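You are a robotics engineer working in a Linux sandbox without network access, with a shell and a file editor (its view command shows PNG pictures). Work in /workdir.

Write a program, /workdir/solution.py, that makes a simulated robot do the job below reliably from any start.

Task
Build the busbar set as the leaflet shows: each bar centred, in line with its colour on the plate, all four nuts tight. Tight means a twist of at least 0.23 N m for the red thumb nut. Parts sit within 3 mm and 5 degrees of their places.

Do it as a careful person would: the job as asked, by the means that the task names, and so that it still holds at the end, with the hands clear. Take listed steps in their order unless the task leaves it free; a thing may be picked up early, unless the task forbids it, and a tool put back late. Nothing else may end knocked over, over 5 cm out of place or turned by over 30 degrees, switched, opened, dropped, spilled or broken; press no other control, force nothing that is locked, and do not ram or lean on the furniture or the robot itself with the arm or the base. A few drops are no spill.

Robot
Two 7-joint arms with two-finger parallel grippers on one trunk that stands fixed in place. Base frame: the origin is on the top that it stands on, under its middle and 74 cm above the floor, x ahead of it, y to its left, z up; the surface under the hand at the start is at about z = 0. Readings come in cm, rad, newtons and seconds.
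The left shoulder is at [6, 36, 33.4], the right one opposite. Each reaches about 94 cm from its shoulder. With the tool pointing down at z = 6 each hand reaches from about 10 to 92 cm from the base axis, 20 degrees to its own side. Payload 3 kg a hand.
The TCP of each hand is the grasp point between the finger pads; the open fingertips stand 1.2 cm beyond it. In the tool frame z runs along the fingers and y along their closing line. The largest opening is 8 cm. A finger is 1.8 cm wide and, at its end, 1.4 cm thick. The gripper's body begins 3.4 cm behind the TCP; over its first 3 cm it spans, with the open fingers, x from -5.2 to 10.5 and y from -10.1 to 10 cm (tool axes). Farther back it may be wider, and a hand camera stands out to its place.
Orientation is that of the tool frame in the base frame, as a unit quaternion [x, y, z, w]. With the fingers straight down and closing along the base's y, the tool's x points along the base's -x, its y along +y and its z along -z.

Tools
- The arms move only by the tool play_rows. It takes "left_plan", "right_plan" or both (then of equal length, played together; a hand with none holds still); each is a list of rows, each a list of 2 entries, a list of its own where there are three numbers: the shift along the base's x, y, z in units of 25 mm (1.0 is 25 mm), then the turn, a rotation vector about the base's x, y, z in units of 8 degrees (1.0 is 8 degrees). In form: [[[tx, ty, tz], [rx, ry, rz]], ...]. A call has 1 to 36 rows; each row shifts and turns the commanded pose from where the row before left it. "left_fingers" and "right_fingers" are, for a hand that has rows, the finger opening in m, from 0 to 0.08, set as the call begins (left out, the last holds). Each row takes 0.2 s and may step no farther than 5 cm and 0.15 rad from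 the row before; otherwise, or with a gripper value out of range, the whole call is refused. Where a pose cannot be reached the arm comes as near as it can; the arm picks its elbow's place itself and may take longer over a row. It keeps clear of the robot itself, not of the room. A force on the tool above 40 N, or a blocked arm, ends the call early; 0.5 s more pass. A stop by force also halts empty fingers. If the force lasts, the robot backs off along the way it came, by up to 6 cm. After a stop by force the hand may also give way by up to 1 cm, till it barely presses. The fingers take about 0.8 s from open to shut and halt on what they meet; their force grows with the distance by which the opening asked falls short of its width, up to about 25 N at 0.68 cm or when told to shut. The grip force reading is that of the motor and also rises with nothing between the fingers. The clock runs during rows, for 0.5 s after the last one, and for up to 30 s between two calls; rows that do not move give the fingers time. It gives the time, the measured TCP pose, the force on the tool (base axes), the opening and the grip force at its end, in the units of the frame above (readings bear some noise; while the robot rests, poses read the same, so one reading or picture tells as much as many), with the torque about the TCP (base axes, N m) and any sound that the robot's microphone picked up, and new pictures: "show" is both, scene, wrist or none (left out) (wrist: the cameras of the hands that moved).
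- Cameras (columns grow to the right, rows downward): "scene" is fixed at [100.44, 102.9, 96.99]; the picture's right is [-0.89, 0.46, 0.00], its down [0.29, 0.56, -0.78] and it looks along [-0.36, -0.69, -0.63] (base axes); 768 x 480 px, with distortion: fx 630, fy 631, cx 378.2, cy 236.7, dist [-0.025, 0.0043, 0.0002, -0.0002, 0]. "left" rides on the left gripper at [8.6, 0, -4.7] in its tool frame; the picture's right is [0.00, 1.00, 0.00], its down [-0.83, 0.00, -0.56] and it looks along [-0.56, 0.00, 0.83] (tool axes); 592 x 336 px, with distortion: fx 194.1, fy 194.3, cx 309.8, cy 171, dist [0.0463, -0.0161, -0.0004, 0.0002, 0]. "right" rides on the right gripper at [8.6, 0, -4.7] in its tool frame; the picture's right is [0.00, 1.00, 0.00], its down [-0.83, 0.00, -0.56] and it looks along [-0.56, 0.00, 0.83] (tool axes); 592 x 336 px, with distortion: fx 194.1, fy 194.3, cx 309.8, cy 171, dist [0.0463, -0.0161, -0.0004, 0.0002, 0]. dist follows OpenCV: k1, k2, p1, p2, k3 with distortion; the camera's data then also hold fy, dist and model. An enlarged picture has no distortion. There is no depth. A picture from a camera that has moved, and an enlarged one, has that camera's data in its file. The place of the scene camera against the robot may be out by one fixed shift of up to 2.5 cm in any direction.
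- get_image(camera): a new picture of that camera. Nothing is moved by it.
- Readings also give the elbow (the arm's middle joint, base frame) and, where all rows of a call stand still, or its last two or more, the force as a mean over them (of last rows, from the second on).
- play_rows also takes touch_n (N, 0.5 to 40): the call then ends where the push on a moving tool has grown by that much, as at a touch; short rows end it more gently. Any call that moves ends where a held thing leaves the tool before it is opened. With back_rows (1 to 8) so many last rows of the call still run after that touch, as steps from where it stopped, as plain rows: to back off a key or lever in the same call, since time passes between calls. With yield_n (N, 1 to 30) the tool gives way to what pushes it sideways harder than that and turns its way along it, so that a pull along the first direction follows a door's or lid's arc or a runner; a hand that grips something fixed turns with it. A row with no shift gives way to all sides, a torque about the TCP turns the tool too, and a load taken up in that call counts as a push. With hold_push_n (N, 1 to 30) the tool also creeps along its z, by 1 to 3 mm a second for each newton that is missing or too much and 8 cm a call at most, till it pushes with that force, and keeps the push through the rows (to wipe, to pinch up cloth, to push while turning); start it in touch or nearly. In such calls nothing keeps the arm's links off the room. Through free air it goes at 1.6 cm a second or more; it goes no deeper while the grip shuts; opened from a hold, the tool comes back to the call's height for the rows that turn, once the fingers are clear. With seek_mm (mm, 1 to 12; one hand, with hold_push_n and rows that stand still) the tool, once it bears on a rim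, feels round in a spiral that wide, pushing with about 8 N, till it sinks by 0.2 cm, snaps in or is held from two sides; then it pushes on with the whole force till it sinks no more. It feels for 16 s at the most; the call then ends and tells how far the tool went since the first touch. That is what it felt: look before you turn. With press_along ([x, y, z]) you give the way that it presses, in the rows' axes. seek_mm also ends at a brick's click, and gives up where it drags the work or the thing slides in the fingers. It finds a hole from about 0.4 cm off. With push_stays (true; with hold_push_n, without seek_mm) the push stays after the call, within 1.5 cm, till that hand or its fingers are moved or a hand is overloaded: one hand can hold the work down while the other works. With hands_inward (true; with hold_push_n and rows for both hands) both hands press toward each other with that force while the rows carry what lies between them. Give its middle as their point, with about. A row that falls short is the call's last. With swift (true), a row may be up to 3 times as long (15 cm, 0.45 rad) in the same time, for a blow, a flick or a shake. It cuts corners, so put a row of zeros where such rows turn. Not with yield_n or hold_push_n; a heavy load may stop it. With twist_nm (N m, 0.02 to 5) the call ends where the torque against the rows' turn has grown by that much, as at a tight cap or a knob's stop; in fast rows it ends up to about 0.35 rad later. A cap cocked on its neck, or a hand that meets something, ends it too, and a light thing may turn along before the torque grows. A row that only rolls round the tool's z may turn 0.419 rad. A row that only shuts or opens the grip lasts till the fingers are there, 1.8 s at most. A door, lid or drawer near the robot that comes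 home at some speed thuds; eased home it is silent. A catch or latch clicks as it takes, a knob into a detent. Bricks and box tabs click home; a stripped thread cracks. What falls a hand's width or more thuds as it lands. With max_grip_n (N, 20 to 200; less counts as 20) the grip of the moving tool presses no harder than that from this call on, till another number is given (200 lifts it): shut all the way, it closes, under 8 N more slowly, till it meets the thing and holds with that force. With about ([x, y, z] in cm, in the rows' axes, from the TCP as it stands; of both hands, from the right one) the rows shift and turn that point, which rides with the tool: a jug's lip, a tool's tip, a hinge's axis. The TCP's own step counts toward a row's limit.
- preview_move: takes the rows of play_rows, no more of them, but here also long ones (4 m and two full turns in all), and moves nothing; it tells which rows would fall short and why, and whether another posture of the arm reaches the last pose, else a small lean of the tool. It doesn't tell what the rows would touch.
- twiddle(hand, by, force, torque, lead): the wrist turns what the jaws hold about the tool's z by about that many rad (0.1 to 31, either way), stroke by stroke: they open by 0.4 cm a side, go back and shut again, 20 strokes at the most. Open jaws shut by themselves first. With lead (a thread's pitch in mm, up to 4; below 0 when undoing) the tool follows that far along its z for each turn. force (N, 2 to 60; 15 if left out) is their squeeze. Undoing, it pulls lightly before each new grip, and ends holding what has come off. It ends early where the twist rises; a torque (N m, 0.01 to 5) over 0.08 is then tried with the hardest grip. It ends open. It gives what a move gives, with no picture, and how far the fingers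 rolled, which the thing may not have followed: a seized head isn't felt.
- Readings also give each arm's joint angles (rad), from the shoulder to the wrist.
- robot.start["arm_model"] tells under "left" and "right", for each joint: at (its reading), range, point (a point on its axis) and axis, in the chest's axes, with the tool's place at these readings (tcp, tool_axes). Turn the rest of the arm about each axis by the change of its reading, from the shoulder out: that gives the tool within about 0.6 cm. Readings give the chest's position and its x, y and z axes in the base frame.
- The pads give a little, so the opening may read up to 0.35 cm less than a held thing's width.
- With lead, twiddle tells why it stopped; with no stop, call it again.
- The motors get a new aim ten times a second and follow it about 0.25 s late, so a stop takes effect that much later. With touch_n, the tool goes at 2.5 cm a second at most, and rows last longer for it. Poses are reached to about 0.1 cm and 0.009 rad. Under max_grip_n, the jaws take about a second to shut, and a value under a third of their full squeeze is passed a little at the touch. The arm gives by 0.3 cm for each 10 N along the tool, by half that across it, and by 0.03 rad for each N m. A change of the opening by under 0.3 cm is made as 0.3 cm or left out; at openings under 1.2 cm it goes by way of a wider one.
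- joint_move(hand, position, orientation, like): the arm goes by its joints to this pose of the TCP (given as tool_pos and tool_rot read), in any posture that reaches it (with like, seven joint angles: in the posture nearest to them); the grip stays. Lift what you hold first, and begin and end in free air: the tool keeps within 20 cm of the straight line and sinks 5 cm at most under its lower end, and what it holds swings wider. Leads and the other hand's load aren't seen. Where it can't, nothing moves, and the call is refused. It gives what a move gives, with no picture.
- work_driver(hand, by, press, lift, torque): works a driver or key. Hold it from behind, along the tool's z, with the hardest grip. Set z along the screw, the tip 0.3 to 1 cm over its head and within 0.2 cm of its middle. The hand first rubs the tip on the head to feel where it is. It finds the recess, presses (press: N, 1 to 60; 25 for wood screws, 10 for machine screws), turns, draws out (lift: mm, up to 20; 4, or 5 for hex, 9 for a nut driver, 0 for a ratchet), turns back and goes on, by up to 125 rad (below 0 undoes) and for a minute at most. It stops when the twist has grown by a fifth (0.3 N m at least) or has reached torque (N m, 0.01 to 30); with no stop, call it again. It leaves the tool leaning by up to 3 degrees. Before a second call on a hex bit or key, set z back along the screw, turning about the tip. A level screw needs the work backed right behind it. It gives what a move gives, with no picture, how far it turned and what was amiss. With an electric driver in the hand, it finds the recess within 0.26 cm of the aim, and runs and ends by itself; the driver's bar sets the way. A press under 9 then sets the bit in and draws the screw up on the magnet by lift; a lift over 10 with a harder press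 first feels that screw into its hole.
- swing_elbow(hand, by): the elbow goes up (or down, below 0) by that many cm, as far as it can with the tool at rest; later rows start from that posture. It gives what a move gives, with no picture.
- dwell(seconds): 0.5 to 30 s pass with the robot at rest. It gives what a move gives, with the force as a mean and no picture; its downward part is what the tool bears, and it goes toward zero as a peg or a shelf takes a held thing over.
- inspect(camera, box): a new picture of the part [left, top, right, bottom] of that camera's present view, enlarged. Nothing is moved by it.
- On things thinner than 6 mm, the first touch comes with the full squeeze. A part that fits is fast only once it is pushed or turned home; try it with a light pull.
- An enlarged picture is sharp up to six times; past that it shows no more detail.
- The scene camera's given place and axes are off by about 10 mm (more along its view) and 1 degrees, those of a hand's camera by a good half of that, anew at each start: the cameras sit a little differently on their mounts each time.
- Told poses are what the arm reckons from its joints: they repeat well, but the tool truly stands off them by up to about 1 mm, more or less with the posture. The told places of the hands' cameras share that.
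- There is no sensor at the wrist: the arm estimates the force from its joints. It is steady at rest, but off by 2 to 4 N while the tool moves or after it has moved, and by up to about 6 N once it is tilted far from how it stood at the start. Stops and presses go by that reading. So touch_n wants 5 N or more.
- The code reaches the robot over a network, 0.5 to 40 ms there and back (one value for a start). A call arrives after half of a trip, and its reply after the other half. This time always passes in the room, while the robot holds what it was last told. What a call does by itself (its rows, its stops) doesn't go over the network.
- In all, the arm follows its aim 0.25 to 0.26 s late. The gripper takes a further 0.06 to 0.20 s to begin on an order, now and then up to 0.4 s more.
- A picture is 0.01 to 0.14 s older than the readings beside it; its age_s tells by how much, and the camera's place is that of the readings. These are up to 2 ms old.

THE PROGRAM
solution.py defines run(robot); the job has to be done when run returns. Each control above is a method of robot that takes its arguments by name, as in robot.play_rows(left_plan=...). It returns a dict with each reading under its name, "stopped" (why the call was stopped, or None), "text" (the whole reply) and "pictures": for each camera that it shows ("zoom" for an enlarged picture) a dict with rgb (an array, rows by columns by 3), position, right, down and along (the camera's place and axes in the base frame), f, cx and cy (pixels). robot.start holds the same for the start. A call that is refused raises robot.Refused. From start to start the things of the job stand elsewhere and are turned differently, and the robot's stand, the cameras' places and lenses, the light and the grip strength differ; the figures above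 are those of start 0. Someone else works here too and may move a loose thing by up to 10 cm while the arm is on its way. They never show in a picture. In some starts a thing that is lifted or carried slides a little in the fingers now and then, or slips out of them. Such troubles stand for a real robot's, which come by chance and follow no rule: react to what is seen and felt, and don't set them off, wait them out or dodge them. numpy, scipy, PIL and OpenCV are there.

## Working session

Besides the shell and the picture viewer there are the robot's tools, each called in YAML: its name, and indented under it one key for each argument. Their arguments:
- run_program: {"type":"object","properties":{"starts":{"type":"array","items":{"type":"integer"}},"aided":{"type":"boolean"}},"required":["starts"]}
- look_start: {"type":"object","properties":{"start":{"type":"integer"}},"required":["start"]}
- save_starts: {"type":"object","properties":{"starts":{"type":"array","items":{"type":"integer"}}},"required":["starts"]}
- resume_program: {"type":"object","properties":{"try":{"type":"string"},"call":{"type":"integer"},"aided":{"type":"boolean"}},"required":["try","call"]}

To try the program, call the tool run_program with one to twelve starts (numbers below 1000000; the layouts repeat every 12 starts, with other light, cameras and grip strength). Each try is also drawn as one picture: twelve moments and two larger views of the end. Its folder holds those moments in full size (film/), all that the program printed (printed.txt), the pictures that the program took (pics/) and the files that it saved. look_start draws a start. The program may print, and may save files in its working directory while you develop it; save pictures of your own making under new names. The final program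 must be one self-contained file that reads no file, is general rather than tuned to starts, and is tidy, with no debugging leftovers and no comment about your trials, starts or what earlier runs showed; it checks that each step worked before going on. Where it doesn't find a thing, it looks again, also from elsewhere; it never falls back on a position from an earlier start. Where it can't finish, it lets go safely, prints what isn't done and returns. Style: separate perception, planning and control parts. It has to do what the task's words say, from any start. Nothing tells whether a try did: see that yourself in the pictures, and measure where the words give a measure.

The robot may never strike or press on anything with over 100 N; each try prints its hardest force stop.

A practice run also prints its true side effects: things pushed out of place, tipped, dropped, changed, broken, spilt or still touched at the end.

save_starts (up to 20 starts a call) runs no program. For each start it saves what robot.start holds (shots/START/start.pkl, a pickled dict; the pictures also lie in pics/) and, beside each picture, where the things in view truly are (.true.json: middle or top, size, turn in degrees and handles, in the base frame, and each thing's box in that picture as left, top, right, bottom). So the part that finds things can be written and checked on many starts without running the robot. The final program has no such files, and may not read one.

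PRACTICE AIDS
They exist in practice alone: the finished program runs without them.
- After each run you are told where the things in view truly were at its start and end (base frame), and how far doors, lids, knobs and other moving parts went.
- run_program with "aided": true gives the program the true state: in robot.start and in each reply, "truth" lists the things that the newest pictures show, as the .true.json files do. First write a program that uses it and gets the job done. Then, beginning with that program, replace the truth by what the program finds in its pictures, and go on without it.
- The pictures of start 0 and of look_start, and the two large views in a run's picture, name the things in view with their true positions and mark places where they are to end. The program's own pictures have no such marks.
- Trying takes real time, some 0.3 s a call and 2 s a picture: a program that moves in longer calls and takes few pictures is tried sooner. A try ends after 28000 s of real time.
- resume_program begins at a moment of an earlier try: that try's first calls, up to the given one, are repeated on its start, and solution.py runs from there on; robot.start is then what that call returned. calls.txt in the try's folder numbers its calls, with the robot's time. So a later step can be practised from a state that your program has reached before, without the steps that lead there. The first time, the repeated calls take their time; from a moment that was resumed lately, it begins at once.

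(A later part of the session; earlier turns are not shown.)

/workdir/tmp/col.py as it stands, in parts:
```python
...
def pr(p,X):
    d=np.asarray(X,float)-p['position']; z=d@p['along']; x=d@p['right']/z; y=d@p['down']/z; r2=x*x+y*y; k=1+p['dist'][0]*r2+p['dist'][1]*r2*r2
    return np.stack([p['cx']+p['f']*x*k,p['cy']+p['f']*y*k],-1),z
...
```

View /workdir/tmp/a.png

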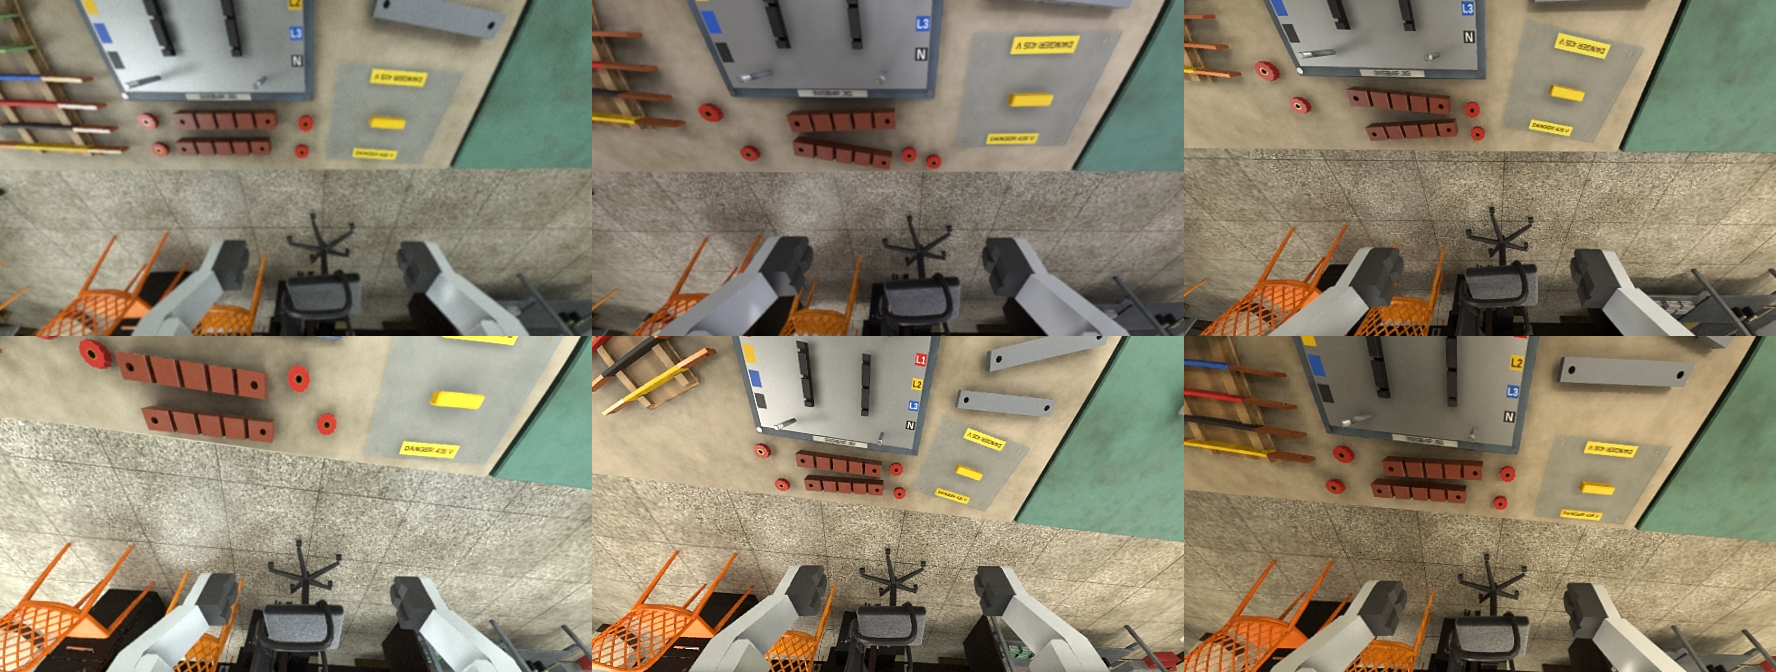

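```bash
cd /workdir; mkdir -p src; cat > src/a_geometry.py <<'EOF'
"""Builds the busbar set of the leaflet on its jig.

Parts of this file: geometry (poses and part models), perception (edge models fitted to the hand
cameras' pictures), control (arm moves), planning (seats and grasps) and the job itself.
Lengths are in cm and angles in degrees, but for twists (6-vectors), whose turn is in rad.
"""
import itertools
from collections import namedtuple

import cv2
import numpy as np
from scipy.optimize import least_squares
from scipy.spatial.transform import Rotation

# ======================================================================================
# Geometry
# ======================================================================================

X, Y, Z = np.eye(3)


def pose(xyz=(0, 0, 0), yaw=0.0, pitch=0.0, roll=0.0):
    """A 4 x 4 pose."""
    return frame(xyz, Rotation.from_euler("ZYX", [yaw, pitch, roll], degrees=True).as_matrix())


def frame(xyz, axes):
    result = np.eye(4)
    result[:3, :3], result[:3, 3] = axes, xyz
    return result


def inverse(p):
    return frame(-p[:3, :3].T @ p[:3, 3], p[:3, :3].T)


def twist(v):
    return frame(v[:3], Rotation.from_rotvec(v[3:]).as_matrix())


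def untwist(p):
    return np.r_[p[:3, 3], Rotation.from_matrix(p[:3, :3]).as_rotvec()]


def spread(xyz, degrees):
    """Six uncertainties or ranges, as a twist."""
    return np.r_[xyz, np.radians(degrees)].astype(float)


def carry(p, points):
    return np.asarray(points, float) @ p[:3, :3].T + p[:3, 3]


def raised(p, dz):
    return pose((0, 0, dz)) @ p


def gap(a, b):
    """Distance and angle between two poses."""
    d = untwist(inverse(a) @ b)
    return np.linalg.norm(d[:3]), np.degrees(np.linalg.norm(d[3:]))


def heading(p):
    return np.degrees(np.arctan2(p[1, 0], p[0, 0]))


def wrap(angle, period=360.0):
    return (angle + period / 2) % period - period / 2


def unit(v):
    return v / np.maximum(np.linalg.norm(v, axis=-1, keepdims=True), 1e-9)


Box = namedtuple("Box", "pose half")


def box_between(low, high):
    low, high = np.minimum(low, high), np.maximum(low, high)
    return Box(pose((low + high) / 2), (high - low) / 2)


def placed_boxes(boxes, p, margin=0.0):
    return [Box(p @ b.pose, b.half + margin) for b in boxes]


def hidden(points, eye, boxes):
    """Which points have one of the boxes between them and the eye."""
    result = np.zeros(len(points), bool)
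    for box in boxes:
        into = inverse(box.pose)
        start = carry(into, points)
        ray = carry(into, eye) - start
        ray[np.abs(ray) < 1e-9] = 1e-9
        a, b = (-box.half - start) / ray, (box.half - start) / ray
        enter, leave = np.minimum(a, b).max(1), np.maximum(a, b).min(1)
        result |= (enter < leave) & (leave > 0) & (enter < 1)
    return result


def separation(a, b):
    """How far apart two boxes are at least; below zero they overlap."""
    axes_a, axes_b = a.pose[:3, :3].T, b.pose[:3, :3].T
    crossed = np.cross(axes_a[:, None], axes_b[None]).reshape(-1, 3)
    axes = np.vstack([axes_a, axes_b, unit(crossed[np.linalg.norm(crossed, axis=1) > 0.05])])
    apart = np.abs(axes @ (a.pose[:3, 3] - b.pose[:3, 3]))
    return (apart - np.abs(axes @ axes_a.T) @ a.half - np.abs(axes @ axes_b.T) @ b.half).max()


def clearance(boxes, obstacles):
    near = [(a, b) for a in boxes for b in obstacles
            if np.linalg.norm(a.pose[:3, 3] - b.pose[:3, 3])
            < np.linalg.norm(a.half) + np.linalg.norm(b.half) + 3]
    return min([separation(a, b) for a, b in near] + [3.0])


class Shape:
    """A part as the camera sees it: points along its edges, its solid boxes and its coloured ones.

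    The frame has its origin in the middle of the underside, x along the length and z up.
    """

    def __init__(self, name, size):
        self.name, self.size = name, np.array(size, float)
        self.edges = np.zeros((0, 13))      # point, direction, two face normals, weight
        self.posts, self.solids, self.paint = [], [], []

    def line(self, a, b, face, other_face=None, weight=1.0, spacing=0.4):
        a, b = np.array(a, float), np.array(b, float)
        count = max(3, round(np.linalg.norm(b - a) / spacing))
        along = (np.arange(count)[:, None] + 0.75) / (count + 0.5)
        rest = np.r_[unit(b - a), unit(face), unit(face if other_face is None else other_face), weight]
        self.edges = np.vstack([self.edges, np.c_[a + along * (b - a), np.tile(rest, (count, 1))]])

    def ring(self, centre, radius, normal=Z, weight=1.0, count=16):
        first = np.cross(normal, X) if abs(normal[0]) < 0.5 else np.cross(normal, Y)
        angle = np.arange(count)[:, None] * 2 * np.pi / count
        out = np.cos(angle) * first + np.sin(angle) * np.cross(normal, first)
        rest = np.tile(np.r_[normal, normal, weight], (count, 1))
        self.edges = np.vstack([self.edges, np.c_[centre + radius * out, np.cross(normal, out), rest]])

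    def rectangle(self, centre, half_x, half_y, weight=1.0, spacing=0.4):
        """The outline of a flat mark that faces up."""
        for side in (-1, 1):
            self.line(centre + side * half_y * Y - half_x * X, centre + side * half_y * Y + half_x * X,
                      Z, None, weight, spacing)
            self.line(centre + side * half_x * X - half_y * Y, centre + side * half_x * X + half_y * Y,
                      Z, None, weight, spacing)

    def block(self, low, high, weights=(1, 1, 1), spacing=0.4):
        """A solid box with its twelve edges; the weights are for the edges along x, y and z."""
        box = box_between(np.array(low, float), np.array(high, float))
        self.solids.append(box)
        for axis, weight in enumerate(weights):
            along, first, second = np.roll(np.eye(3), -axis, axis=0)
            for a, b in itertools.product((-first, first), (-second, second)) if weight else ():
                middle = box.pose[:3, 3] + (a + b) * box.half
                self.line(middle - along * box.half, middle + along * box.half, a, b, weight, spacing)
        return box

    def colour(self, name, low, high):
        self.paint.append((name, box_between(np.array(low, float), np.array(high, float))))

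    def outline(self, eye):
        """Points, directions and weights of the edges that an eye (in this frame) can see."""
        sight = unit(eye - self.edges[:, :3])
        facing = np.maximum((sight * self.edges[:, 6:9]).sum(1), (sight * self.edges[:, 9:12]).sum(1))
        rows = [self.edges[facing > 0.12][:, [0, 1, 2, 3, 4, 5, 12]]]
        for x, y, radius, low, high in self.posts:
            to_eye = eye[:2] - (x, y)
            distance = np.linalg.norm(to_eye)
            if distance < 1.5 * radius:
                continue
            heights = np.linspace(low, high, max(3, round((high - low) / 0.35)))
            for side in (-1, 1):
                angle = np.arctan2(to_eye[1], to_eye[0]) + side * np.arccos(radius / distance)
                foot = (x + radius * np.cos(angle), y + radius * np.sin(angle), 0)
                rows.append(np.c_[foot + heights[:, None] * Z, np.tile([0, 0, 1, 1], (len(heights), 1))])
        rows = np.vstack(rows)
        rows = rows[~hidden(rows[:, :3], eye, placed_boxes(self.solids, np.eye(4), -0.04))]
        return rows[:, :3], rows[:, 3:6], rows[:, 6]

    def swatches(self, eye):
        """Colour names and points on the coloured faces that an eye (in this frame) can see."""
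        names, points = [], []
        for name, box in self.paint:
            centre = box.pose[:3, 3]
            for axis in range(3):
                face = centre + np.eye(3)[axis] * box.half * np.sign(eye[axis] - centre[axis])
                if box.half[axis - 1] * box.half[axis - 2] == 0 or \
                        unit(eye - face)[axis] * np.sign(eye[axis] - centre[axis]) < 0.3:
                    continue
                counts = np.where(np.arange(3) == axis, 1, np.clip(np.round(box.half * 1.6), 1, 12))
                steps = [(np.arange(n) + 0.5) / n * 2 - 1 for n in counts]
                grid = face + np.array(list(itertools.product(*steps))) * box.half
                points.append(grid)
                names += [name] * len(grid)
        return np.array(names), np.vstack(points) if points else np.zeros((0, 3))


# The set's measures. Heights on the jig count from the top of its plate.
PLATE_HEIGHT = 1.3
PITCH = 3.4
LANES = (np.arange(4) - 1.5) * PITCH
STUD_X, STUD_Y, STUD_TOP = 7.5, 8.5, 6.65
STUDS = [(a * STUD_X, b * STUD_Y) for b in (-1, 1) for a in (-1, 1)]
PATCH_Y = -14.0
BAR_COLOURS = ("red", "yellow", "blue", "black")
BAR_SEAT, BARRIER_SEAT, CLAMP_SEAT, SHROUD_SEAT, NUT_SEAT = 1.8, 0.5, 3.0, 5.0, 5.4
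RACK_SEAT = 0.8


def jig_shape():
    jig = Shape("jig", (22.6, 33.0, 0))
    jig.rectangle(np.zeros(3), 9.6, 14.9, spacing=0.7)
    jig.rectangle(-0.7 * Z, 11.3, 16.5, weight=0.3, spacing=1.4)
    jig.solids.append(box_between(np.array([-9.6, -14.9, -1.3]), np.array([9.6, 14.9, 0])))
    for x in LANES:
        for y, half_x, half_y in ((PATCH_Y, 1.2, 0.9), (13.95, 0.8, 0.95)):
            jig.rectangle(np.array([x, y, 0]), half_x, half_y)
            jig.colour("mark", (x - half_x, y - half_y, 0), (x + half_x, y + half_y, 0))
    for y in (-5, 5):
        jig.block((-4.5, y - 0.6, 0), (4.5, y + 0.6, 1.4), (0.6, 0.6, 0), spacing=0.6)
        jig.colour("black", (-4.5, y - 0.6, 1.4), (4.5, y + 0.6, 1.4))
    for x, y in STUDS:
        jig.posts += [(x, y, 0.385, 0.4, 5.0), (x, y, 0.396, 5.4, 6.4)]
        jig.ring(np.array([x, y, STUD_TOP]), 0.3, weight=0.5, count=10)
        jig.solids.append(box_between(np.array([x - 0.3, y - 0.3, 0]), np.array([x + 0.3, y + 0.3, STUD_TOP])))
    return jig


def beam_shape(name, height, colour, slots_up):
    """A support or a clamp: a beam with a hole at each end and four slots across it."""
    beam = Shape(name, (17.6, 2.8, height))
    beam.block((-8.8, -1.4, 0), (8.8, 1.4, height), (1, 2, 1))
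    beam.colour(colour, (-8.8, -1.4, 0), (8.8, 1.4, height))
    up, mouth = (Z, height) if slots_up else (-Z, 0.0)
    for side in (-1, 1):
        beam.ring(np.array([side * STUD_X, 0, height]), 0.455, weight=2)
        beam.ring(np.array([side * STUD_X, 0, 0]), 0.455, -Z, weight=2)
        for x in LANES:
            lip = np.array([x + side * 0.29, 0, mouth]) - 0.1 * up
            beam.line(lip - 1.4 * Y, lip + 1.4 * Y, up - side * X, -side * X, weight=0.5)
            for wall in (-1, 1):
                lip = np.array([x + side * 0.29, wall * 1.4, mouth])
                beam.line(lip - 0.1 * up, lip - 0.8 * up, wall * Y, weight=0.5)
    return beam


def bar_shape(colour):
    bar = Shape(colour + " bar", (26.0, 0.5, 2.0))
    bar.block((-13, -0.255, 0), (13, 0.255, 2.0), (1, 2, 1))
    bar.colour(colour, (-6.75, -0.255, 0), (6.75, 0.255, 2.0))
    for x, side in itertools.product((-6.75, 6.75), (-1, 1)):
        bar.line((x, -0.2, 1 + side), (x, 0.2, 1 + side), side * Z, weight=5)
        bar.line((x, side * 0.255, 0), (x, side * 0.255, 2), side * Y, weight=2)
    return bar


def barrier_shape():
    barrier = Shape("barrier", (13.2, 0.3, 4.5))
    barrier.block((-6.6, -0.155, 0), (6.6, 0.155, 4.5), (1, 3, 1), spacing=0.3)
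    barrier.colour("green", (-6.6, -0.155, 0), (6.6, 0.155, 4.5))
    return barrier


def shroud_shape():
    shroud = Shape("shroud", (20.4, 17.6, 2.4))
    shroud.rectangle(0.38 * Z, 10.2, 8.8, weight=0.2, spacing=1.0)
    shroud.solids.append(box_between(np.array([-3, -0.8, 0.4]), np.array([3, 0.8, 2.2])))
    shroud.colour("yellow", (-2.8, -0.6, 2.4), (2.8, 0.6, 2.4))
    for side in (-1, 1):
        shroud.rectangle(np.array([0, side * 7.2, 0.43]), 4.5, 1.0)
        shroud.colour("yellow", (-4.5, side * 6.2, 0.43), (4.5, side * 8.2, 0.43))
        shroud.line((-2.7, side * 0.8, 2.2), (2.7, side * 0.8, 2.2), Z + side * Y, weight=0.7)
        shroud.line((side * 3, -0.6, 2.2), (side * 3, 0.6, 2.2), Z + side * X, weight=0.7)
        for end in (-1, 1):
            shroud.ring(np.array([end * STUD_Y, side * STUD_X, 0.38]), 0.5, weight=0.2, count=12)
    return shroud


def nut_shape():
    nut = Shape("nut", (2.9, 2.9, 1.6))
    for face, normal in ((1.6, Z), (0.0, -Z)):
        nut.ring(face * Z + 0.04 * normal, 0.43, normal, count=24)
        nut.ring(face * Z + 0.04 * normal, 0.56, normal, count=24)
        nut.ring(face * Z, 1.4, normal, weight=0.4, count=36)
    nut.solids.append(box_between(np.array([-1.0, -1.0, 0]), np.array([1.0, 1.0, 1.6])))
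    for x, y in (X[:2], Y[:2]):
        nut.colour("red", (0.65 * x - 0.6 * y, 0.65 * y - 0.6 * x, 1.6), (1.3 * x + 0.6 * y, 1.3 * y + 0.6 * x, 1.6))
        nut.colour("red", (-0.65 * x - 0.6 * y, -0.65 * y - 0.6 * x, 1.6), (0.6 * y - 1.3 * x, 0.6 * x - 1.3 * y, 1.6))
    return nut


JIG = jig_shape()
SUPPORT = beam_shape("support", 2.6, "red", True)
CLAMP = beam_shape("clamp", 2.0, "grey", False)
BARS = {colour: bar_shape(colour) for colour in BAR_COLOURS}
BARRIER, SHROUD, NUT = barrier_shape(), shroud_shape(), nut_shape()


def finger_boxes(opening):
    """The two fingers in the tool's frame: the tip of each, and its thicker root."""
    inner = opening / 2
    return [box_between(np.array([-half_x, side * (inner + near), top]), np.array([half_x, side * (inner + far), end]))
            for side in (-1, 1)
            for half_x, near, far, top, end in ((0.95, 0.0, 1.45, -0.7, 1.2), (1.1, 0.3, 2.7, -5.0, -0.7))]

EOF
cat > src/b_perception.py <<'EOF'

# ======================================================================================
# Perception
# ======================================================================================

# What a fit gave: the pose, the share of the visible edges that the picture bears out, the share of
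# the coloured faces that have their colour, how much of the part was in view, and the pose's error.
Fit = namedtuple("Fit", "pose quality colour seen error")

DIRECTIONS = 8
ON_SURFACE = spread((3, 3, 0.1), (0.3, 0.3, 20))


def ramp(value, zero, one):
    return np.clip((value - zero) / (one - zero), 0, 1)


class View:
    """A picture without distortion, with the place of its camera."""

    def __init__(self, picture, mount, balance, blockers=()):
        axes = np.array([picture[k] for k in ("right", "down", "along")], float).T
        self.told = frame(picture["position"], Rotation.from_matrix(axes).as_matrix())
        self.camera = self.told @ mount
        self.focal, self.centre = picture["f"], np.array([picture["cx"], picture["cy"]])
        self.image = cv2.GaussianBlur((picture["rgb"] * balance).astype(np.float32), (0, 0), 0.8)
        self.size = np.array(self.image.shape[1::-1])
        self.blockers = list(blockers)
        self.slopes = [cv2.Sobel(self.image, cv2.CV_32F, *d, scale=0.125) for d in ((1, 0), (0, 1))]
        self.noise = max(0.7, float(np.percentile(np.linalg.norm(self.slopes[0][::2, ::2], axis=2), 40)))
        self.cache = {}

    @property
    def eye(self):
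        return self.camera[:3, 3]

    def project(self, points):
        """Pixels and depths of points of the base frame."""
        local = carry(inverse(self.camera), points)
        depth = np.maximum(local[..., 2], 1e-3)
        return self.centre + self.focal * local[..., :2] / depth[..., None], depth

    def contains(self, pixels, border=3):
        return ((pixels > border) & (pixels < self.size - 1 - border)).all(-1)

    def sample(self, pixels, image=None):
        pixels = pixels.astype(np.float32)
        return cv2.remap(self.image if image is None else image, pixels[..., 0], pixels[..., 1],
                         cv2.INTER_LINEAR)

    def colour_map(self, name):
        """For each pixel, from 0 to 1, how well it has the named colour."""
        if "hsv" not in self.cache:
            self.cache["hsv"] = cv2.split(cv2.cvtColor(self.image / 255, cv2.COLOR_RGB2HSV))
        hue, saturation, value = self.cache["hsv"]

        def tint(middle, width, least):
            return ramp(np.abs(wrap(hue - middle)), 1.6 * width, width) * ramp(saturation, 0.6 * least, least) \
                * ramp(value, 0.08, 0.16)

        makers = {
            "red": lambda: tint(3, 13, 0.35),
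            "yellow": lambda: tint(52, 11, 0.55),
            "green": lambda: tint(100, 27, 0.22),
            "blue": lambda: tint(222, 25, 0.42),
            "black": lambda: ramp(value / np.percentile(value, 65), 0.55, 0.4) * ramp(saturation, 0.55, 0.35),
            "grey": lambda: np.maximum(ramp(saturation, 0.16, 0.08), tint(225, 45, 0.01) * ramp(saturation, 0.4, 0.3))
            * ramp(value, 0.12, 0.2),
            "mark": lambda: np.max([self.colour_map(c) for c in BAR_COLOURS], axis=0),
        }
        if name not in self.cache:
            self.cache[name] = makers[name]().astype(np.float32)
        return self.cache[name]

    def edge_maps(self, radius):
        """For each direction of an edge's normal, from 0 to 1, how clear an edge lies within the radius."""
        if radius not in self.cache:
            if radius:
                kernel = np.ones((2 * radius + 1,) * 2, np.uint8)
                maps = [cv2.blur(cv2.dilate(m, kernel), kernel.shape) for m in self.edge_maps(0)]
            else:
                angles = np.arange(DIRECTIONS) * np.pi / DIRECTIONS
                across = [np.linalg.norm(float(np.cos(a)) * self.slopes[0] + float(np.sin(a)) * self.slopes[1], axis=2)
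                          for a in angles]
                clear = [np.maximum(across[k] - across[k - DIRECTIONS // 2] - self.noise, 0)
                         for k in range(DIRECTIONS)]
                maps = [c / (c + 5 * self.noise) for c in clear]
            self.cache[radius] = np.array(maps, np.float32)
        return self.cache[radius]

    def edges_of(self, shape, p, blockers):
        """The shape's visible edge points (in its own frame), their normals in the picture, their
        weights, and the share of its outline that they make up."""
        points, directions, weights = shape.outline(carry(inverse(p), self.eye))
        world = carry(p, points)
        pixels, depth = self.project(world)
        along = self.project(carry(p, points + 0.01 * directions))[0] - pixels
        keep = self.contains(pixels) & (depth > 1) & ~hidden(world, self.eye, self.blockers + list(blockers))
        keep &= np.linalg.norm(along, axis=1) > 0.15 * 0.01 * self.focal / depth
        normals = unit(along[keep])[:, ::-1] * (-1, 1)
        return points[keep], normals, weights[keep], weights[keep].sum() / max(weights.sum(), 1e-9)

    def swatches_of(self, shape, p, blockers):
        names, points = shape.swatches(carry(inverse(p), self.eye))
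        world = carry(p, points)
        keep = self.contains(self.project(world)[0]) & ~hidden(world, self.eye, self.blockers + list(blockers))
        return names[keep], points[keep]

    def colour_share(self, names, world):
        pixels = np.round(self.project(world)[0]).astype(int).clip(0, self.size - 1)
        return float(np.mean([self.colour_map(n)[v, u] for n, (u, v) in zip(names, pixels)] or [0]))

    def nearest_edges(self, pixels, normals, reach):
        """How far along each normal the picture's edge lies, and whether there is one within reach."""
        steps = np.arange(-int(2 * reach.max()) - 3, int(2 * reach.max()) + 4) / 2
        line = pixels[:, None] + steps[None, :, None] * normals[:, None]
        sideways = 1.3 * normals[:, None, ::-1] * (-1, 1)
        profile = sum(self.sample(line + k * sideways) for k in (-1, 0, 1)) / 3
        slope = np.linalg.norm(profile[:, 2:] - profile[:, :-2], axis=2)
        before, here, after = slope[:, :-2], slope[:, 1:-1], slope[:, 2:]
        offset = steps[2:-2] + 0.25 * (before - after) / np.minimum(before - 2 * here + after, -1e-6)
        peak = (here > before) & (here >= after) & (here > 1.8 * self.noise) & (np.abs(offset) <= reach[:, None])
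        merit = np.where(peak, here / (1 + (1.5 * offset / reach[:, None]) ** 2), 0)
        rows, best = np.arange(len(pixels)), merit.argmax(1)
        return np.where(merit[rows, best] > 0, offset[rows, best], 0), merit[rows, best] > 0


def search(view, shape, p, span, step, blockers=(), about=(0, 0, 0)):
    """The pose on a grid round p (span and step: twists about a point of the part) that fits best."""
    points, normals, weights, _ = view.edges_of(shape, p, blockers)
    if len(points) < 12:
        return p
    thin = slice(None, None, len(points) // 260 + 1)
    points, normals, weights = points[thin], normals[thin], weights[thin]
    names, spots = (part[::2] for part in view.swatches_of(shape, p, blockers))
    colours = sorted(set(names))
    layer = np.r_[np.round(np.arctan2(normals[:, 1], normals[:, 0]) / np.pi * DIRECTIONS) % DIRECTIONS,
                  [DIRECTIONS + colours.index(n) for n in names]].astype(int)
    weights = np.r_[weights / weights.sum(), np.full(len(spots), 0.3 / max(len(spots), 1))]
    points = np.vstack([points, spots]) - about
    pivot = p @ pose(about)
    depth = np.median(view.project(carry(pivot, points))[1])
    moving = span > 0
    for _ in range(2):
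        ranges = [np.arange(-round(s / d), round(s / d) + 1) * d if s else [0.0] for s, d in zip(span, step)]
        grid = np.array(list(itertools.product(*ranges)))
        moved = points @ Rotation.from_rotvec(grid[:, 3:]).as_matrix().transpose(0, 2, 1) + grid[:, None, :3]
        pixels = np.round(view.project(carry(pivot, moved))[0]).clip(-1, view.size).astype(int)
        radius = int(np.clip(round(0.45 * step[:3][moving[:3]].max() * view.focal / depth), 0, 6))
        maps = np.concatenate([view.edge_maps(radius)] + [view.colour_map(c)[None] for c in colours])
        inside = pixels.clip(0, view.size - 1)
        values = np.where((inside == pixels).all(-1), maps[layer, inside[..., 1], inside[..., 0]], 0.2)
        pivot = pivot @ twist(grid[(values @ weights).argmax()])
        span, step = np.where(moving, step, 0), step / 3
    return pivot @ inverse(pose(about))


def refine(views, shape, p, doubt, blockers=(), prior=None, reaches=(3.5, 2.5, 2.0, 2.0)):
    """Fits the shape's edges to those of the pictures. doubt: how far it may be from the prior pose."""
    prior = p if prior is None else prior
    for reach in reaches:
        found, seen = [], []
        for view in views:
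            points, normals, weights, share = view.edges_of(shape, p, blockers)
            if len(points) < 8:
                continue
            pixels, depth = view.project(carry(p, points))
            grain = np.hypot(1, 0.02 * view.focal / depth)
            offset, hit = view.nearest_edges(pixels, normals, reach * grain)
            found.append((view, points, normals, weights, pixels + offset[:, None] * normals, hit, grain))
            seen.append(share)
        if not found:
            return Fit(p, 0.0, 0.0, 0.0, doubt)
        for _ in range(3):
            information = np.diag(doubt ** -2.0)
            pull = -untwist(inverse(prior) @ p) / doubt ** 2
            agreed = total = 0.0
            for view, points, normals, weights, targets, hit, grain in found:
                pixels, depth = view.project(carry(p, points))
                miss = ((pixels - targets) * normals).sum(1) / grain
                slope = np.c_[view.focal * normals, -((pixels - view.centre) * normals).sum(1)]
                slope = slope / (depth * grain)[:, None] @ view.camera[:3, :3].T @ p[:3, :3]
                jacobian = np.c_[slope, np.cross(points, slope)]
                trust = hit * weights / (1 + (miss / (0.25 * reach)) ** 2)
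                information += jacobian.T @ (trust[:, None] * jacobian)
                pull -= jacobian.T @ (trust * miss)
                agreed += weights @ (hit & (np.abs(miss) < 0.9))
                total += weights.sum()
            p = p @ twist(np.linalg.solve(information, pull))
    names, spots = views[0].swatches_of(shape, p, blockers)
    return Fit(p, agreed / total, views[0].colour_share(names, carry(p, spots)), max(seen),
               np.sqrt(np.diag(np.linalg.inv(information))))


def coloured_places(view, shape, rest, middle, radius, count):
    """Poses, best first, at which the colours of a shape that lies like `rest` show from above."""
    boxes = [(name, rest @ box.pose, np.abs(rest[:3, :3]) @ box.half) for name, box in shape.paint]
    height = np.median([p[2, 3] + half[2] for _, p, half in boxes])
    extent = max(np.linalg.norm(np.abs(p[:2, 3]) + half[:2]) for _, p, half in boxes) + 1.5
    cell = 0.4 if shape is JIG else 0.25
    half_kernel, half_map = round(extent / cell), round((radius + extent) / cell)
    cells = np.stack(np.meshgrid(*[np.arange(-half_map, half_map + 1) * cell] * 2), -1)
    pixels = view.project(np.dstack([cells + middle[:2], np.full(cells.shape[:2], height)]))[0]
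    maps = {name: view.sample(pixels.clip(-9, 2000), view.colour_map(name)) for name, _, _ in boxes}
    crop = slice(half_map - half_kernel, half_map + half_kernel + 1)
    best, best_yaw = np.zeros(cells.shape[:2], np.float32), np.zeros(cells.shape[:2])
    for yaw in np.arange(0, 180, 5.0) if shape is not NUT else (0.0,):
        local = cells[crop, crop] @ pose(yaw=yaw)[:2, :2]
        score = 0
        for name, image in maps.items():
            outside = np.min([(np.abs(local - p[:2, 3]) - half[:2]).max(-1) for n, p, half in boxes if n == name], 0)
            inner, band = ramp(outside, cell, -cell / 2), (outside > 0.4) & (outside < 1.4)
            kernel = inner / inner.sum() - 0.6 * band / band.sum()
            score = score + cv2.filter2D(image, -1, kernel.astype(np.float32), borderType=cv2.BORDER_CONSTANT)
        score = score / len(maps)
        best_yaw[score > best] = yaw
        best = np.maximum(best, score)
    best[np.linalg.norm(cells, axis=-1) > radius] = 0
    places = []
    while len(places) < count and best.max() > 0.15:
        at = np.unravel_index(best.argmax(), best.shape)
        places.append(pose(np.r_[cells[at] + middle[:2], 0], best_yaw[at]) @ rest)
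        local = np.abs((cells - cells[at]) @ pose(yaw=best_yaw[at])[:2, :2])
        best[(local[..., 0] < max(2.2, 0.5 * extent)) & (local[..., 1] < 2.2)] = 0
    return places


def level_twist(p, shift, turn):
    """A range or doubt for a part that lies flat, whichever of its axes is up: a shift in the plane
    and a turn about the vertical."""
    up = np.round(np.abs(p[2, :3]))
    return spread(shift * (1 - up), turn * up)


def fit_lying(view, shape, p, span, blockers=()):
    """Fits a part that lies on a level surface within `span` cm of the pose p."""
    turn = 0 if shape is NUT and abs(p[2, 2]) > 0.5 else min(6.0, 4 * span)
    p = search(view, shape, p, level_twist(p, span, turn), spread([span / 8] * 3, [max(turn, 1) / 3] * 3), blockers)
    return refine([view], shape, p, spread([0.1] * 3, [0.3] * 3) + level_twist(p, 3, 3 * turn), blockers)


def merit(fit):
    return fit.quality * min(1.0, fit.colour / 0.7) * min(1.0, fit.seen / 0.6)


def locate(view, shape, rest, middle, radius, blockers=(), count=6):
    """Fits, best first, of the parts of this shape that lie like `rest` within the radius."""
    fits = [fit_lying(view, shape, p, 1.0 if shape is NUT else 2.4, blockers)
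            for p in coloured_places(view, shape, rest, np.asarray(middle, float), radius, count)]
    return distinct(shape, fits)


def distinct(shape, fits):
    """The fits, best first, without those that overlap a better one."""
    kept = []
    for fit in sorted(fits, key=merit, reverse=True):
        body = body_box(shape, fit.pose, 0.6 if shape.size[1] < 1 else -0.3)
        if all(separation(body, body_box(shape, other.pose)) > 0 for other in kept):
            kept.append(fit)
    return kept


def body_box(shape, p, margin=0.0):
    return Box(p @ pose(shape.size[2] / 2 * Z), shape.size / 2 + margin)


def find_jig(view, middle):
    """The jig in a picture of a camera that is not yet calibrated; its plain patches are towards -y."""
    doubt = spread((2, 2, 1), (2, 2, 10))
    fits = []
    for p in coloured_places(view, JIG, pose(PLATE_HEIGHT * Z), np.asarray(middle, float), 25, 3):
        p = search(view, JIG, p, spread((2, 2, 0.9), (0, 0, 4)), spread((0.4, 0.4, 0.45), (1, 1, 2)))
        fits += [refine([view], JIG, p @ pose(yaw=yaw), doubt, reaches=(5, 4, 3, 2, 2)) for yaw in (0, 180)]
    return max(fits, key=merit, default=None)


def plate_balance(view, jig):
    """Gains for the three channels that make the jig's plate grey."""
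    spots = [(x, y, 0) for x in np.linspace(-8, 8, 9) for y in (-11.5, -2.5, 0, 2.5, 11.5)]
    pixels = view.project(carry(jig, spots))[0]
    colours = view.sample(pixels[view.contains(pixels)][None])[0]
    colours = colours[np.argsort(colours.sum(1))[:max(5, len(colours) * 2 // 3)]]
    return 1 / np.median(colours / colours.mean(1, keepdims=True), axis=0)


def lane_colours(view, jig):
    """The colours of the plate's patches, lane by lane."""
    offsets = np.array([(x, y, 0) for x in (-0.6, 0, 0.6) for y in (-0.4, 0, 0.4)])
    share = {(colour, x): view.colour_share([colour] * len(offsets), carry(jig, offsets + (x, PATCH_Y, 0)))
             for colour in BAR_COLOURS for x in LANES}
    return max(itertools.permutations(BAR_COLOURS), key=lambda order: sum(share[k] for k in zip(order, LANES)))


def solve_mount(sightings, jig):
    """The camera's true place against its told one, and the jig's pose.

    sightings: pairs of the camera's told pose and the jig's pose in the camera's frame.
    """
    def unpack(x):
        return twist(x[:6]), pose((x[6], x[7], PLATE_HEIGHT), x[8], x[9], x[10])

    def misses(x):
        mount, where = unpack(x)
        each = [untwist(inverse(where) @ told @ mount @ seen) / spread([0.03] * 3, [0.1] * 3)
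                for told, seen in sightings]
        return np.concatenate(each + [x[:6] / spread([0.6] * 3, [1.0] * 3), x[9:] / 0.1])

    solved = least_squares(misses, np.r_[np.zeros(6), jig[:2, 3], heading(jig), 0, 0], loss="soft_l1")
    return (*unpack(solved.x), float(np.sqrt(np.mean(solved.fun ** 2))))

EOF
cat > tmp/t1.py <<'EOF'
import pickle,time
exec(open('src/a_geometry.py').read()+open('src/b_perception.py').read())
np.set_printoptions(precision=3,suppress=True,linewidth=170)
L=pickle.load(open('runs/005_start1/log.pkl','rb'))
def show(f): return f"{f.pose[:3,3]} {heading(f.pose):.2f} q{f.quality:.2f} c{f.colour:.2f} s{f.seen:.2f} {f.error[:3]}"
mounts={}
for h in('right','left'):
    S=[]
    for p in L:
        if 'box' in p and p['tag']=='jig' and p['hand']==h:
            t=time.time(); v=View(p,np.eye(4),np.ones(3)); f=find_jig(v,(45,0)); print(show(f),time.time()-t,v.noise,plate_balance(v,f.pose),lane_colours(v,f.pose))
            S.append((v.told,inverse(v.camera)@f.pose)); bal=plate_balance(v,f.pose)
    m,j,r=solve_mount(S,f.pose); print(untwist(m),j[:3,3],heading(j),r); mounts[h]=(m,bal)
for tag,shapes,z,mid in[('support',[SUPPORT],0,(60,-8)),('nut',[NUT],0,(60,-22)),('bars',[BARS['black'],BARS['red']],.8,(47,-45)),('barr',[BARRIER],.8,(35,-45)),('clamp',[CLAMP],0,(45,25)),('shroud',[SHROUD],0,(60,20))]:
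    for p in [p for p in L if 'box' in p and p['tag']==tag][:3]:
        v=View(p,*mounts[p['hand']])
        for s in shapes:
            t=time.time(); F=locate(v,s,pose(z*Z),mid,12); print(s.name,round(time.time()-t,2))
            for f in F[:3]: print('    ',show(f))
EOF
python3 tmp/t1.py
```

```text
[44.945 -7.161  1.195] -4.30 q0.89 c0.81 s0.95 [0.005 0.007 0.009] 0.6834452152252197 1.0579532384872437 [0.925 0.97  1.127] ('red', 'yellow', 'blue', 'black')
[44.26  -6.833  1.213] -4.35 q0.91 c0.78 s0.73 [0.007 0.007 0.017] 0.5567538738250732 1.2365320920944214 [0.93  0.969 1.119] ('red', 'yellow', 'blue', 'black')
[-0.161 -0.256 -0.339  0.004 -0.001  0.002] [44.438 -7.337  1.3  ] -4.442827212828252 0.32769172525887236
[43.708 -7.512  1.653] -4.00 q0.92 c0.83 s0.86 [0.005 0.007 0.009] 0.5451164245605469 0.7 [0.925 0.983 1.11 ] ('red', 'yellow', 'blue', 'black')
[44.239 -6.597  1.709] -4.01 q0.93 c0.72 s0.66 [0.009 0.009 0.018] 0.5369207859039307 0.770125687122345 [0.923 0.985 1.112] ('red', 'yellow', 'blue', 'black')
[43.775 -6.952  1.704] -4.02 q0.90 c0.67 s0.75 [0.008 0.008 0.012] 0.6181764602661133 0.7 [0.923 0.982 1.113] ('red', 'yellow', 'blue', 'black')
[44.812 -6.653  1.681] -4.00 q0.94 c0.92 s0.72 [0.008 0.008 0.012] 0.5661089420318604 0.8211696147918701 [0.926 0.984 1.107] ('red', 'yellow', 'blue', 'black')
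[0.1   0.525 0.77  0.006 0.004 0.001] [44.434 -7.312  1.3  ] -3.9001770444880006 0.5248941031498092
support 0.3
     [59.507 -8.396 -0.047] 85.59 q0.97 c0.99 s1.00 [0.006 0.007 0.01 ]
     [65.304 -8.889 -0.048] 79.33 q0.96 c0.90 s0.75 [0.008 0.012 0.017]
support 0.25
     [65.283 -9.007 -0.011] 79.23 q0.97 c0.81 s0.64 [0.012 0.011 0.031]
     [59.493 -8.498  0.01 ] 85.48 q0.88 c0.99 s1.00 [0.007 0.013 0.011]
support 0.28
     [65.294 -8.966 -0.031] 79.23 q0.94 c0.90 s0.64 [0.01  0.018 0.035]
     [59.497 -8.462 -0.005] 85.49 q0.94 c1.00 s0.74 [0.01  0.008 0.025]
nut 0.04
     [ 58.714 -22.223  -0.068] -0.00 q0.89 c1.00 s1.00 [0.026 0.01  0.057]
nut 0.05
     [ 58.689 -22.198  -0.103] -0.00 q0.91 c1.00 s1.00 [0.051 0.01  0.055]
nut 0.05
     [ 58.669 -22.237  -0.054] -0.00 q0.88 c1.00 s1.00 [0.01  0.027 0.059]
black bar 0.31
     [ 51.414 -44.5     0.833] 94.26 q0.97 c0.75 s1.00 [0.012 0.014 0.027]
     [ 43.072 -45.147   0.808] 94.31 q1.00 c0.00 s1.00 [0.01  0.012 0.021]
red bar 0.27
     [ 47.256 -44.849   0.79 ] 94.36 q0.93 c1.00 s1.00 [0.011 0.009 0.021]
black bar 0.29
     [ 51.465 -44.51    0.785] 94.32 q0.96 c0.80 s1.00 [0.01  0.013 0.028]
red bar 0.26
     [ 47.291 -44.776   0.705] 94.20 q0.93 c1.00 s0.91 [0.014 0.011 0.043]
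     [ 51.916 -50.709   0.796] 94.25 q0.78 c0.15 s0.87 [0.017 0.017 0.039]
black bar 0.22
     [ 51.473 -44.566   0.868] 94.23 q0.89 c1.00 s0.77 [0.017 0.013 0.049]
     [ 35.804 -43.158   0.772] 94.16 q0.45 c0.08 s0.80 [0.029 0.047 0.081]
red bar 0.15
     [ 47.306 -44.79    0.799] 94.25 q0.98 c1.00 s0.79 [0.02  0.013 0.051]
barrier 0.24
     [ 34.666 -45.76    0.794] 94.26 q0.99 c1.00 s1.00 [0.011 0.009 0.027]
     [ 30.477 -46.067   0.788] 94.23 q0.93 c0.97 s0.83 [0.011 0.022 0.051]
     [ 38.743 -43.753   0.805] 94.25 q0.89 c0.90 s0.87 [0.079 0.025 0.098]
barrier 0.21
     [ 30.441 -46.054   0.777] 94.22 q1.00 c1.00 s0.73 [0.04  0.02  0.096]
     [ 34.541 -44.347   0.826] 94.23 q1.00 c1.00 s0.71 [3.1   0.024 0.099]
     [ 38.783 -45.461   0.808] 94.23 q0.98 c1.00 s0.69 [0.054 0.017 0.097]
barrier 0.21
     [ 34.579 -44.745   0.804] 94.20 q1.00 c1.00 s0.75 [3.1   0.024 0.098]
     [ 38.804 -45.481   0.809] 94.21 q0.99 c1.00 s0.76 [0.087 0.02  0.095]
     [ 30.458 -46.044   0.789] 94.19 q0.98 c1.00 s0.78 [0.075 0.02  0.095]
clamp 0.29
     [46.972 26.693 -0.054] 89.18 q0.98 c1.00 s1.00 [0.008 0.006 0.01 ]
     [53.724 22.593 -0.022] 93.90 q0.32 c0.57 s0.80 [0.012 0.028 0.038]
clamp 0.32
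     [46.995 26.682 -0.058] 89.22 q0.98 c0.96 s1.00 [0.008 0.008 0.008]
     [53.549 22.513 -0.125] 83.21 q0.33 c0.80 s0.91 [0.016 0.038 0.033]
clamp 0.26
     [46.943 26.698 -0.025] 89.23 q1.00 c1.00 s0.66 [0.039 0.017 0.048]
     [56.558 27.244 -0.049] 55.05 q0.31 c0.61 s0.53 [0.017 0.043 0.059]
shroud 0.36
     [60.494 20.734 -0.002] 81.14 q1.00 c1.00 s0.94 [0.012 0.006 0.016]
shroud 0.35
     [60.454 20.759 -0.012] 81.12 q1.00 c0.98 s0.94 [0.011 0.006 0.017]
shroud 0.32
     [60.438 20.698 -0.023] 81.12 q1.00 c1.00 s0.83 [0.014 0.007 0.019]
```

```bash
cd /workdir
cat > src/c_control.py <<'EOF'

# ======================================================================================
# Control
# ======================================================================================

FLIP = pose(pitch=180)              # turns an upright frame into the tool's, and back
TRANSIT = 15.0                      # a carried part clears the studs with the tool at this height
SHOULDER_X, SHOULDER_Y = 6.0, 36.0
STILL = [[0, 0, 0], [0, 0, 0]]


def downward(xyz, yaw, tilt=0.0):
    """A tool pose with the fingers down; a tilt turns its camera towards the vertical."""
    return pose(xyz, yaw) @ FLIP @ pose(pitch=tilt)


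class Arm:
    """One arm with its gripper and its camera."""

    def __init__(self, robot, side):
        self.robot, self.side = robot, side
        self.sign = 1 if side == "left" else -1
        self.mount, self.balance = np.eye(4), np.ones(3)
        self.camera_places = []
        lens = robot.start["pictures"][side]
        self.lens = lens["f"], np.array([lens["cx"], lens["cy"]]), lens.get("dist", (0, 0))
        self.picture_size = np.array(lens["rgb"].shape[1::-1])
        self.take(robot.start)

    def take(self, reply):
        """Takes over the readings of a reply; true if the call ran to its end."""
        self.reply = reply
        self.pose = frame(reply[self.side + "_tool_pos"],
                          Rotation.from_quat(reply[self.side + "_tool_rot"]).as_matrix())
        self.opening = reply[self.side + "_grip_width"]
        self.force = np.array(reply[self.side + "_wrist_force"])
        self.pictured = False
        return not reply["stopped"]

    def winding(self, p):
        """How far a tool pose turns the last joint from the middle of its range."""
        azimuth = np.degrees(np.arctan2(p[1, 3] - self.sign * SHOULDER_Y, p[0, 3] - SHOULDER_X))
        return wrap(heading(p @ FLIP) - azimuth + self.sign * 45), azimuth

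    def rows_through(self, targets, step, turn_step=8.0):
        """Rows that lead through the poses, turning the way round that the wrist allows."""
        path = [self.pose]
        for target in targets:
            start = path[-1]
            spin = sum(self.winding(target)) - sum(self.winding(start))
            lean = Rotation.from_matrix((pose(yaw=-spin) @ target)[:3, :3] @ start[:3, :3].T).as_rotvec()
            shift = target[:3, 3] - start[:3, 3]
            count = int(np.ceil(max(np.linalg.norm(shift) / step,
                                    np.hypot(spin, np.degrees(np.linalg.norm(lean))) / turn_step, 1e-6)))
            shares = np.r_[np.arange(0.5, count), count] / count if step > 1 and count > 1 \
                else np.arange(1, count + 1) / count
            path += [frame(start[:3, 3] + t * shift, pose(yaw=spin * t)[:3, :3]
                           @ Rotation.from_rotvec(lean * t).as_matrix() @ start[:3, :3]) for t in shares]
        # The robot rounds each row, so every row makes up for what those before it left out.
        rows, place, axes = [], self.pose[:3, 3], self.pose[:3, :3]
        for p in path[1:]:
            shift = np.round(p[:3, 3] - place, 2)
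            turn = np.round(Rotation.from_matrix(p[:3, :3] @ axes.T).as_rotvec(), 3)
            place, axes = place + shift, Rotation.from_rotvec(turn).as_matrix() @ axes
            rows.append([(shift / 2.5).tolist(), (np.degrees(turn) / 8).tolist()])
        return rows

    def play(self, rows, opening=None, **options):
        if opening is not None:
            options[self.side + "_fingers"] = float(np.clip(opening, 0, 8)) / 100
        for first in range(0, len(rows), 36):
            if not self.take(self.robot.play_rows(**{self.side + "_plan": rows[first:first + 36]}, **options)):
                return False
        return True

    def move(self, *targets, step=4.0, opening=None):
        """Goes through the poses and comes to rest; true if nothing stopped it."""
        return self.play(self.rows_through(targets, step) + [STILL], opening)

    def feel(self, target, force=8.0, step=0.5):
        """Goes slowly to the pose; false if it touched something on the way."""
        return self.play(self.rows_through([target], step) + [STILL], touch_n=force)

    def rise(self, height, step=2.0):
        return height <= 0 or self.move(raised(self.pose, height), step=step)

    def travel(self, target, opening=None):
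        """Goes to the pose by way of the transit height."""
        way = [raised(p, TRANSIT - p[2, 3]) for p in (self.pose, target) if p[2, 3] < TRANSIT - 0.5]
        return self.move(*way, target, opening=opening)

    def set_fingers(self, opening):
        return self.play([STILL], opening)

    def fingers(self, margin=0.1):
        return placed_boxes(finger_boxes(self.opening), self.pose, margin)

    def box_around(self, points):
        """The part of the camera's picture that shows these points."""
        focal, centre, dist = self.lens
        local = carry(inverse(self.pose @ self.camera_place() @ self.mount), points)
        flat = (local[:, :2] / np.maximum(local[:, 2:], 0.5)).clip(-1.7, 1.7)
        square = (flat ** 2).sum(1, keepdims=True).clip(0, 3)
        pixels = centre + focal * flat * (1 + dist[0] * square + dist[1] * square ** 2)
        half = np.clip(np.ptp(pixels, axis=0) / 2 + 8, self.picture_size / 10, self.picture_size / 2)
        middle = np.clip((pixels.min(0) + pixels.max(0)) / 2, half, self.picture_size - half)
        return np.r_[middle - half, middle + half]

    def camera_place(self):
        first = self.camera_places[0]
        return first @ twist(np.mean([untwist(inverse(first) @ p) for p in self.camera_places], axis=0))

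    def look(self, points=None):
        """A new picture, enlarged to the points if any are given. The camera's told place is finer
        than the tool's reading, so it also sharpens the tool's pose."""
        box = np.r_[0, 0, self.picture_size] if points is None else self.box_around(points)
        picture = self.robot.inspect(camera=self.side, box=[int(v) for v in box])["pictures"]["zoom"]
        view = View(picture, self.mount, self.balance)
        if not self.pictured:
            self.camera_places.append(inverse(self.pose) @ view.told)
        self.pose, self.pictured = view.told @ inverse(self.camera_place()), True
        view.blockers = self.fingers()
        return view

EOF
cat > src/z_debug.py <<'EOF'

# ---------------- debug layer (never in the final program) ----------------
import pickle as _pk, re as _re, sys as _sys, time as _time
np.set_printoptions(precision=2, suppress=True, linewidth=200)
_VIEWS = []
_OV = []
def _p(p): return f"({p[0,3]:.2f},{p[1,3]:.2f},{p[2,3]:.2f}|" + ",".join(f"{a:.2f}" for a in Rotation.from_matrix(p[:3,:3]).as_euler('ZYX',degrees=True)) + ")"
def _f(f): return f"{_p(f.pose)} q{f.quality:.2f} c{f.colour:.2f} s{f.seen:.2f} e{f.error[:3]}"
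_oi = View.__init__
def _vi(self, picture, mount, balance, blockers=()):
    _oi(self, picture, mount, balance, blockers); self.n = len(_VIEWS)
    d = {k: v for k, v in picture.items() if k != 'rgb'}
    d.update(jpg=cv2.imencode('.png', picture['rgb'])[1], mount=mount.copy(), balance=np.array(balance), fits=[])
    _VIEWS.append(d)
View.__init__ = _vi
_ol = Arm.look
def _look(self, points=None):
    v = _ol(self, points); _VIEWS[-1].update(hand=self.side, tool=self.pose.copy(), opening=self.opening, time=self.reply['time'])
    print(f"    view {v.n} {self.side} f{v.focal:.0f} noise {v.noise:.1f}"); return v
Arm.look = _look
_orf = refine
def refine(views, shape, p, doubt, blockers=(), *a, **k):
    f = _orf(views, shape, p, doubt, blockers, *a, **k)
    for v in views: _VIEWS[v.n]['fits'].append(dict(shape=shape.name, start=p, pose=f.pose, q=f.quality, c=f.colour, s=f.seen, e=f.error, blockers=[tuple(b) for b in blockers]))
    return f
_ot = Arm.take
_CALLS = [0]
def _take(self, reply):
    ok = _ot(self, reply)
    extra = [l for l in reply['text'].split('\n') if not l.startswith(('left_', 'right_', 'left joints', 'right joints', 'time', 'chest', 'stopped in'))]
    st = _re.sub(r'\(\w+ hand\)|; the commanded pose.*', '', reply['stopped'] or '').replace('the force on the tool changed by as much as was asked', 'TOUCH')
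    print(f"    t{reply['time']:.1f} {self.side[0]} {_p(self.pose @ FLIP)} w{self.opening:.2f} F{self.force} {st} {extra or ''}")
    return ok
Arm.take = _take
def _save(): _pk.dump(_VIEWS, open('views.pkl', 'wb'))
if 'run' in globals():
    _orun = run
    def run(robot):
        try: _orun(robot)
        finally: _save()
EOF
cat > build.py <<'EOF'
import sys,os
parts=[f for f in ['a_geometry','b_perception','c_control','d_planning','e_job'] if os.path.exists(f'src/{f}.py')]
s=''.join(open(f'src/{f}.py').read() for f in parts)
if len(sys.argv)>1:
    s+=open('src/z_debug.py').read()
    for f in sys.argv[2:]: s+='\n'+open(f).read()
open('solution.py','w').write(s.rstrip('\n')+'\n'); compile(s,'solution.py','exec'); print(len(s.split('\n')),'lines')
EOF
cat > exp.py <<'EOF'
def run(robot):
    L,Rt=Arm(robot,'left'),Arm(robot,'right')
    L.move(downward((45,48,30),-45))
    Rt.move(downward((50,-4,26),0,20))
    v=Rt.look(); f=find_jig(v,(44,0)); print('JIG',_f(f)); jig=pose(np.r_[f.pose[:2,3],1.3],heading(f.pose))
    for arm in (Rt,L):
        S=[]
        for (u,vv,z),yaw in [((0,-8*arm.sign,17),0),((0,8*arm.sign,17),0),((0,2*arm.sign,17),-90*arm.sign),((0,0,17),-165*arm.sign)]:
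            arm.move(jig@downward((u,vv,z),yaw)); v=arm.look()
            p=search(v,JIG,jig,spread((1.6,1.6,1.2),(0,0,2)),spread((.4,.4,.4),(1,1,1)))
            f=refine([v],JIG,p,spread((2,2,1),(2,2,10)),reaches=(5,4,3,2,2)); print('CAL',_f(f))
            S.append((v.told,inverse(v.camera)@f.pose))
            if len(S)==1: bal=plate_balance(v,f.pose); print(lane_colours(v,f.pose),bal)
        arm.balance=bal
        arm.mount,j,res=solve_mount(S,jig); print('MOUNT',untwist(arm.mount)*[1,1,1,57,57,57],_p(j),res)
        arm.move(jig@downward((0,0,22),-165*arm.sign,-15)); arm.look()
        for xy,yaw in ([((60,-14),0),((48,-42),0)] if arm is Rt else [((60,10),0),((46,28),0)]):
            arm.move(downward((*xy,21),yaw,22)); v=arm.look()
            for s,z in ([(SUPPORT,0),(NUT,0)] if xy[0]==60 else [(BARS[c],.8) for c in BAR_COLOURS]+[(BARRIER,.8)] if arm is Rt else [(CLAMP,0),(SHROUD,0)]):
                for f in locate(v,s,pose(z*Z),(xy[0]-2,xy[1]),30,count=8):
                    if merit(f)>.35: print('FOUND',s.name,_f(f),round(merit(f),2))
        if arm is Rt: arm.move(downward((45,-48,30),45))
    _save()
EOF
python3 build.py debug exp.py
```

```text
808 lines
```

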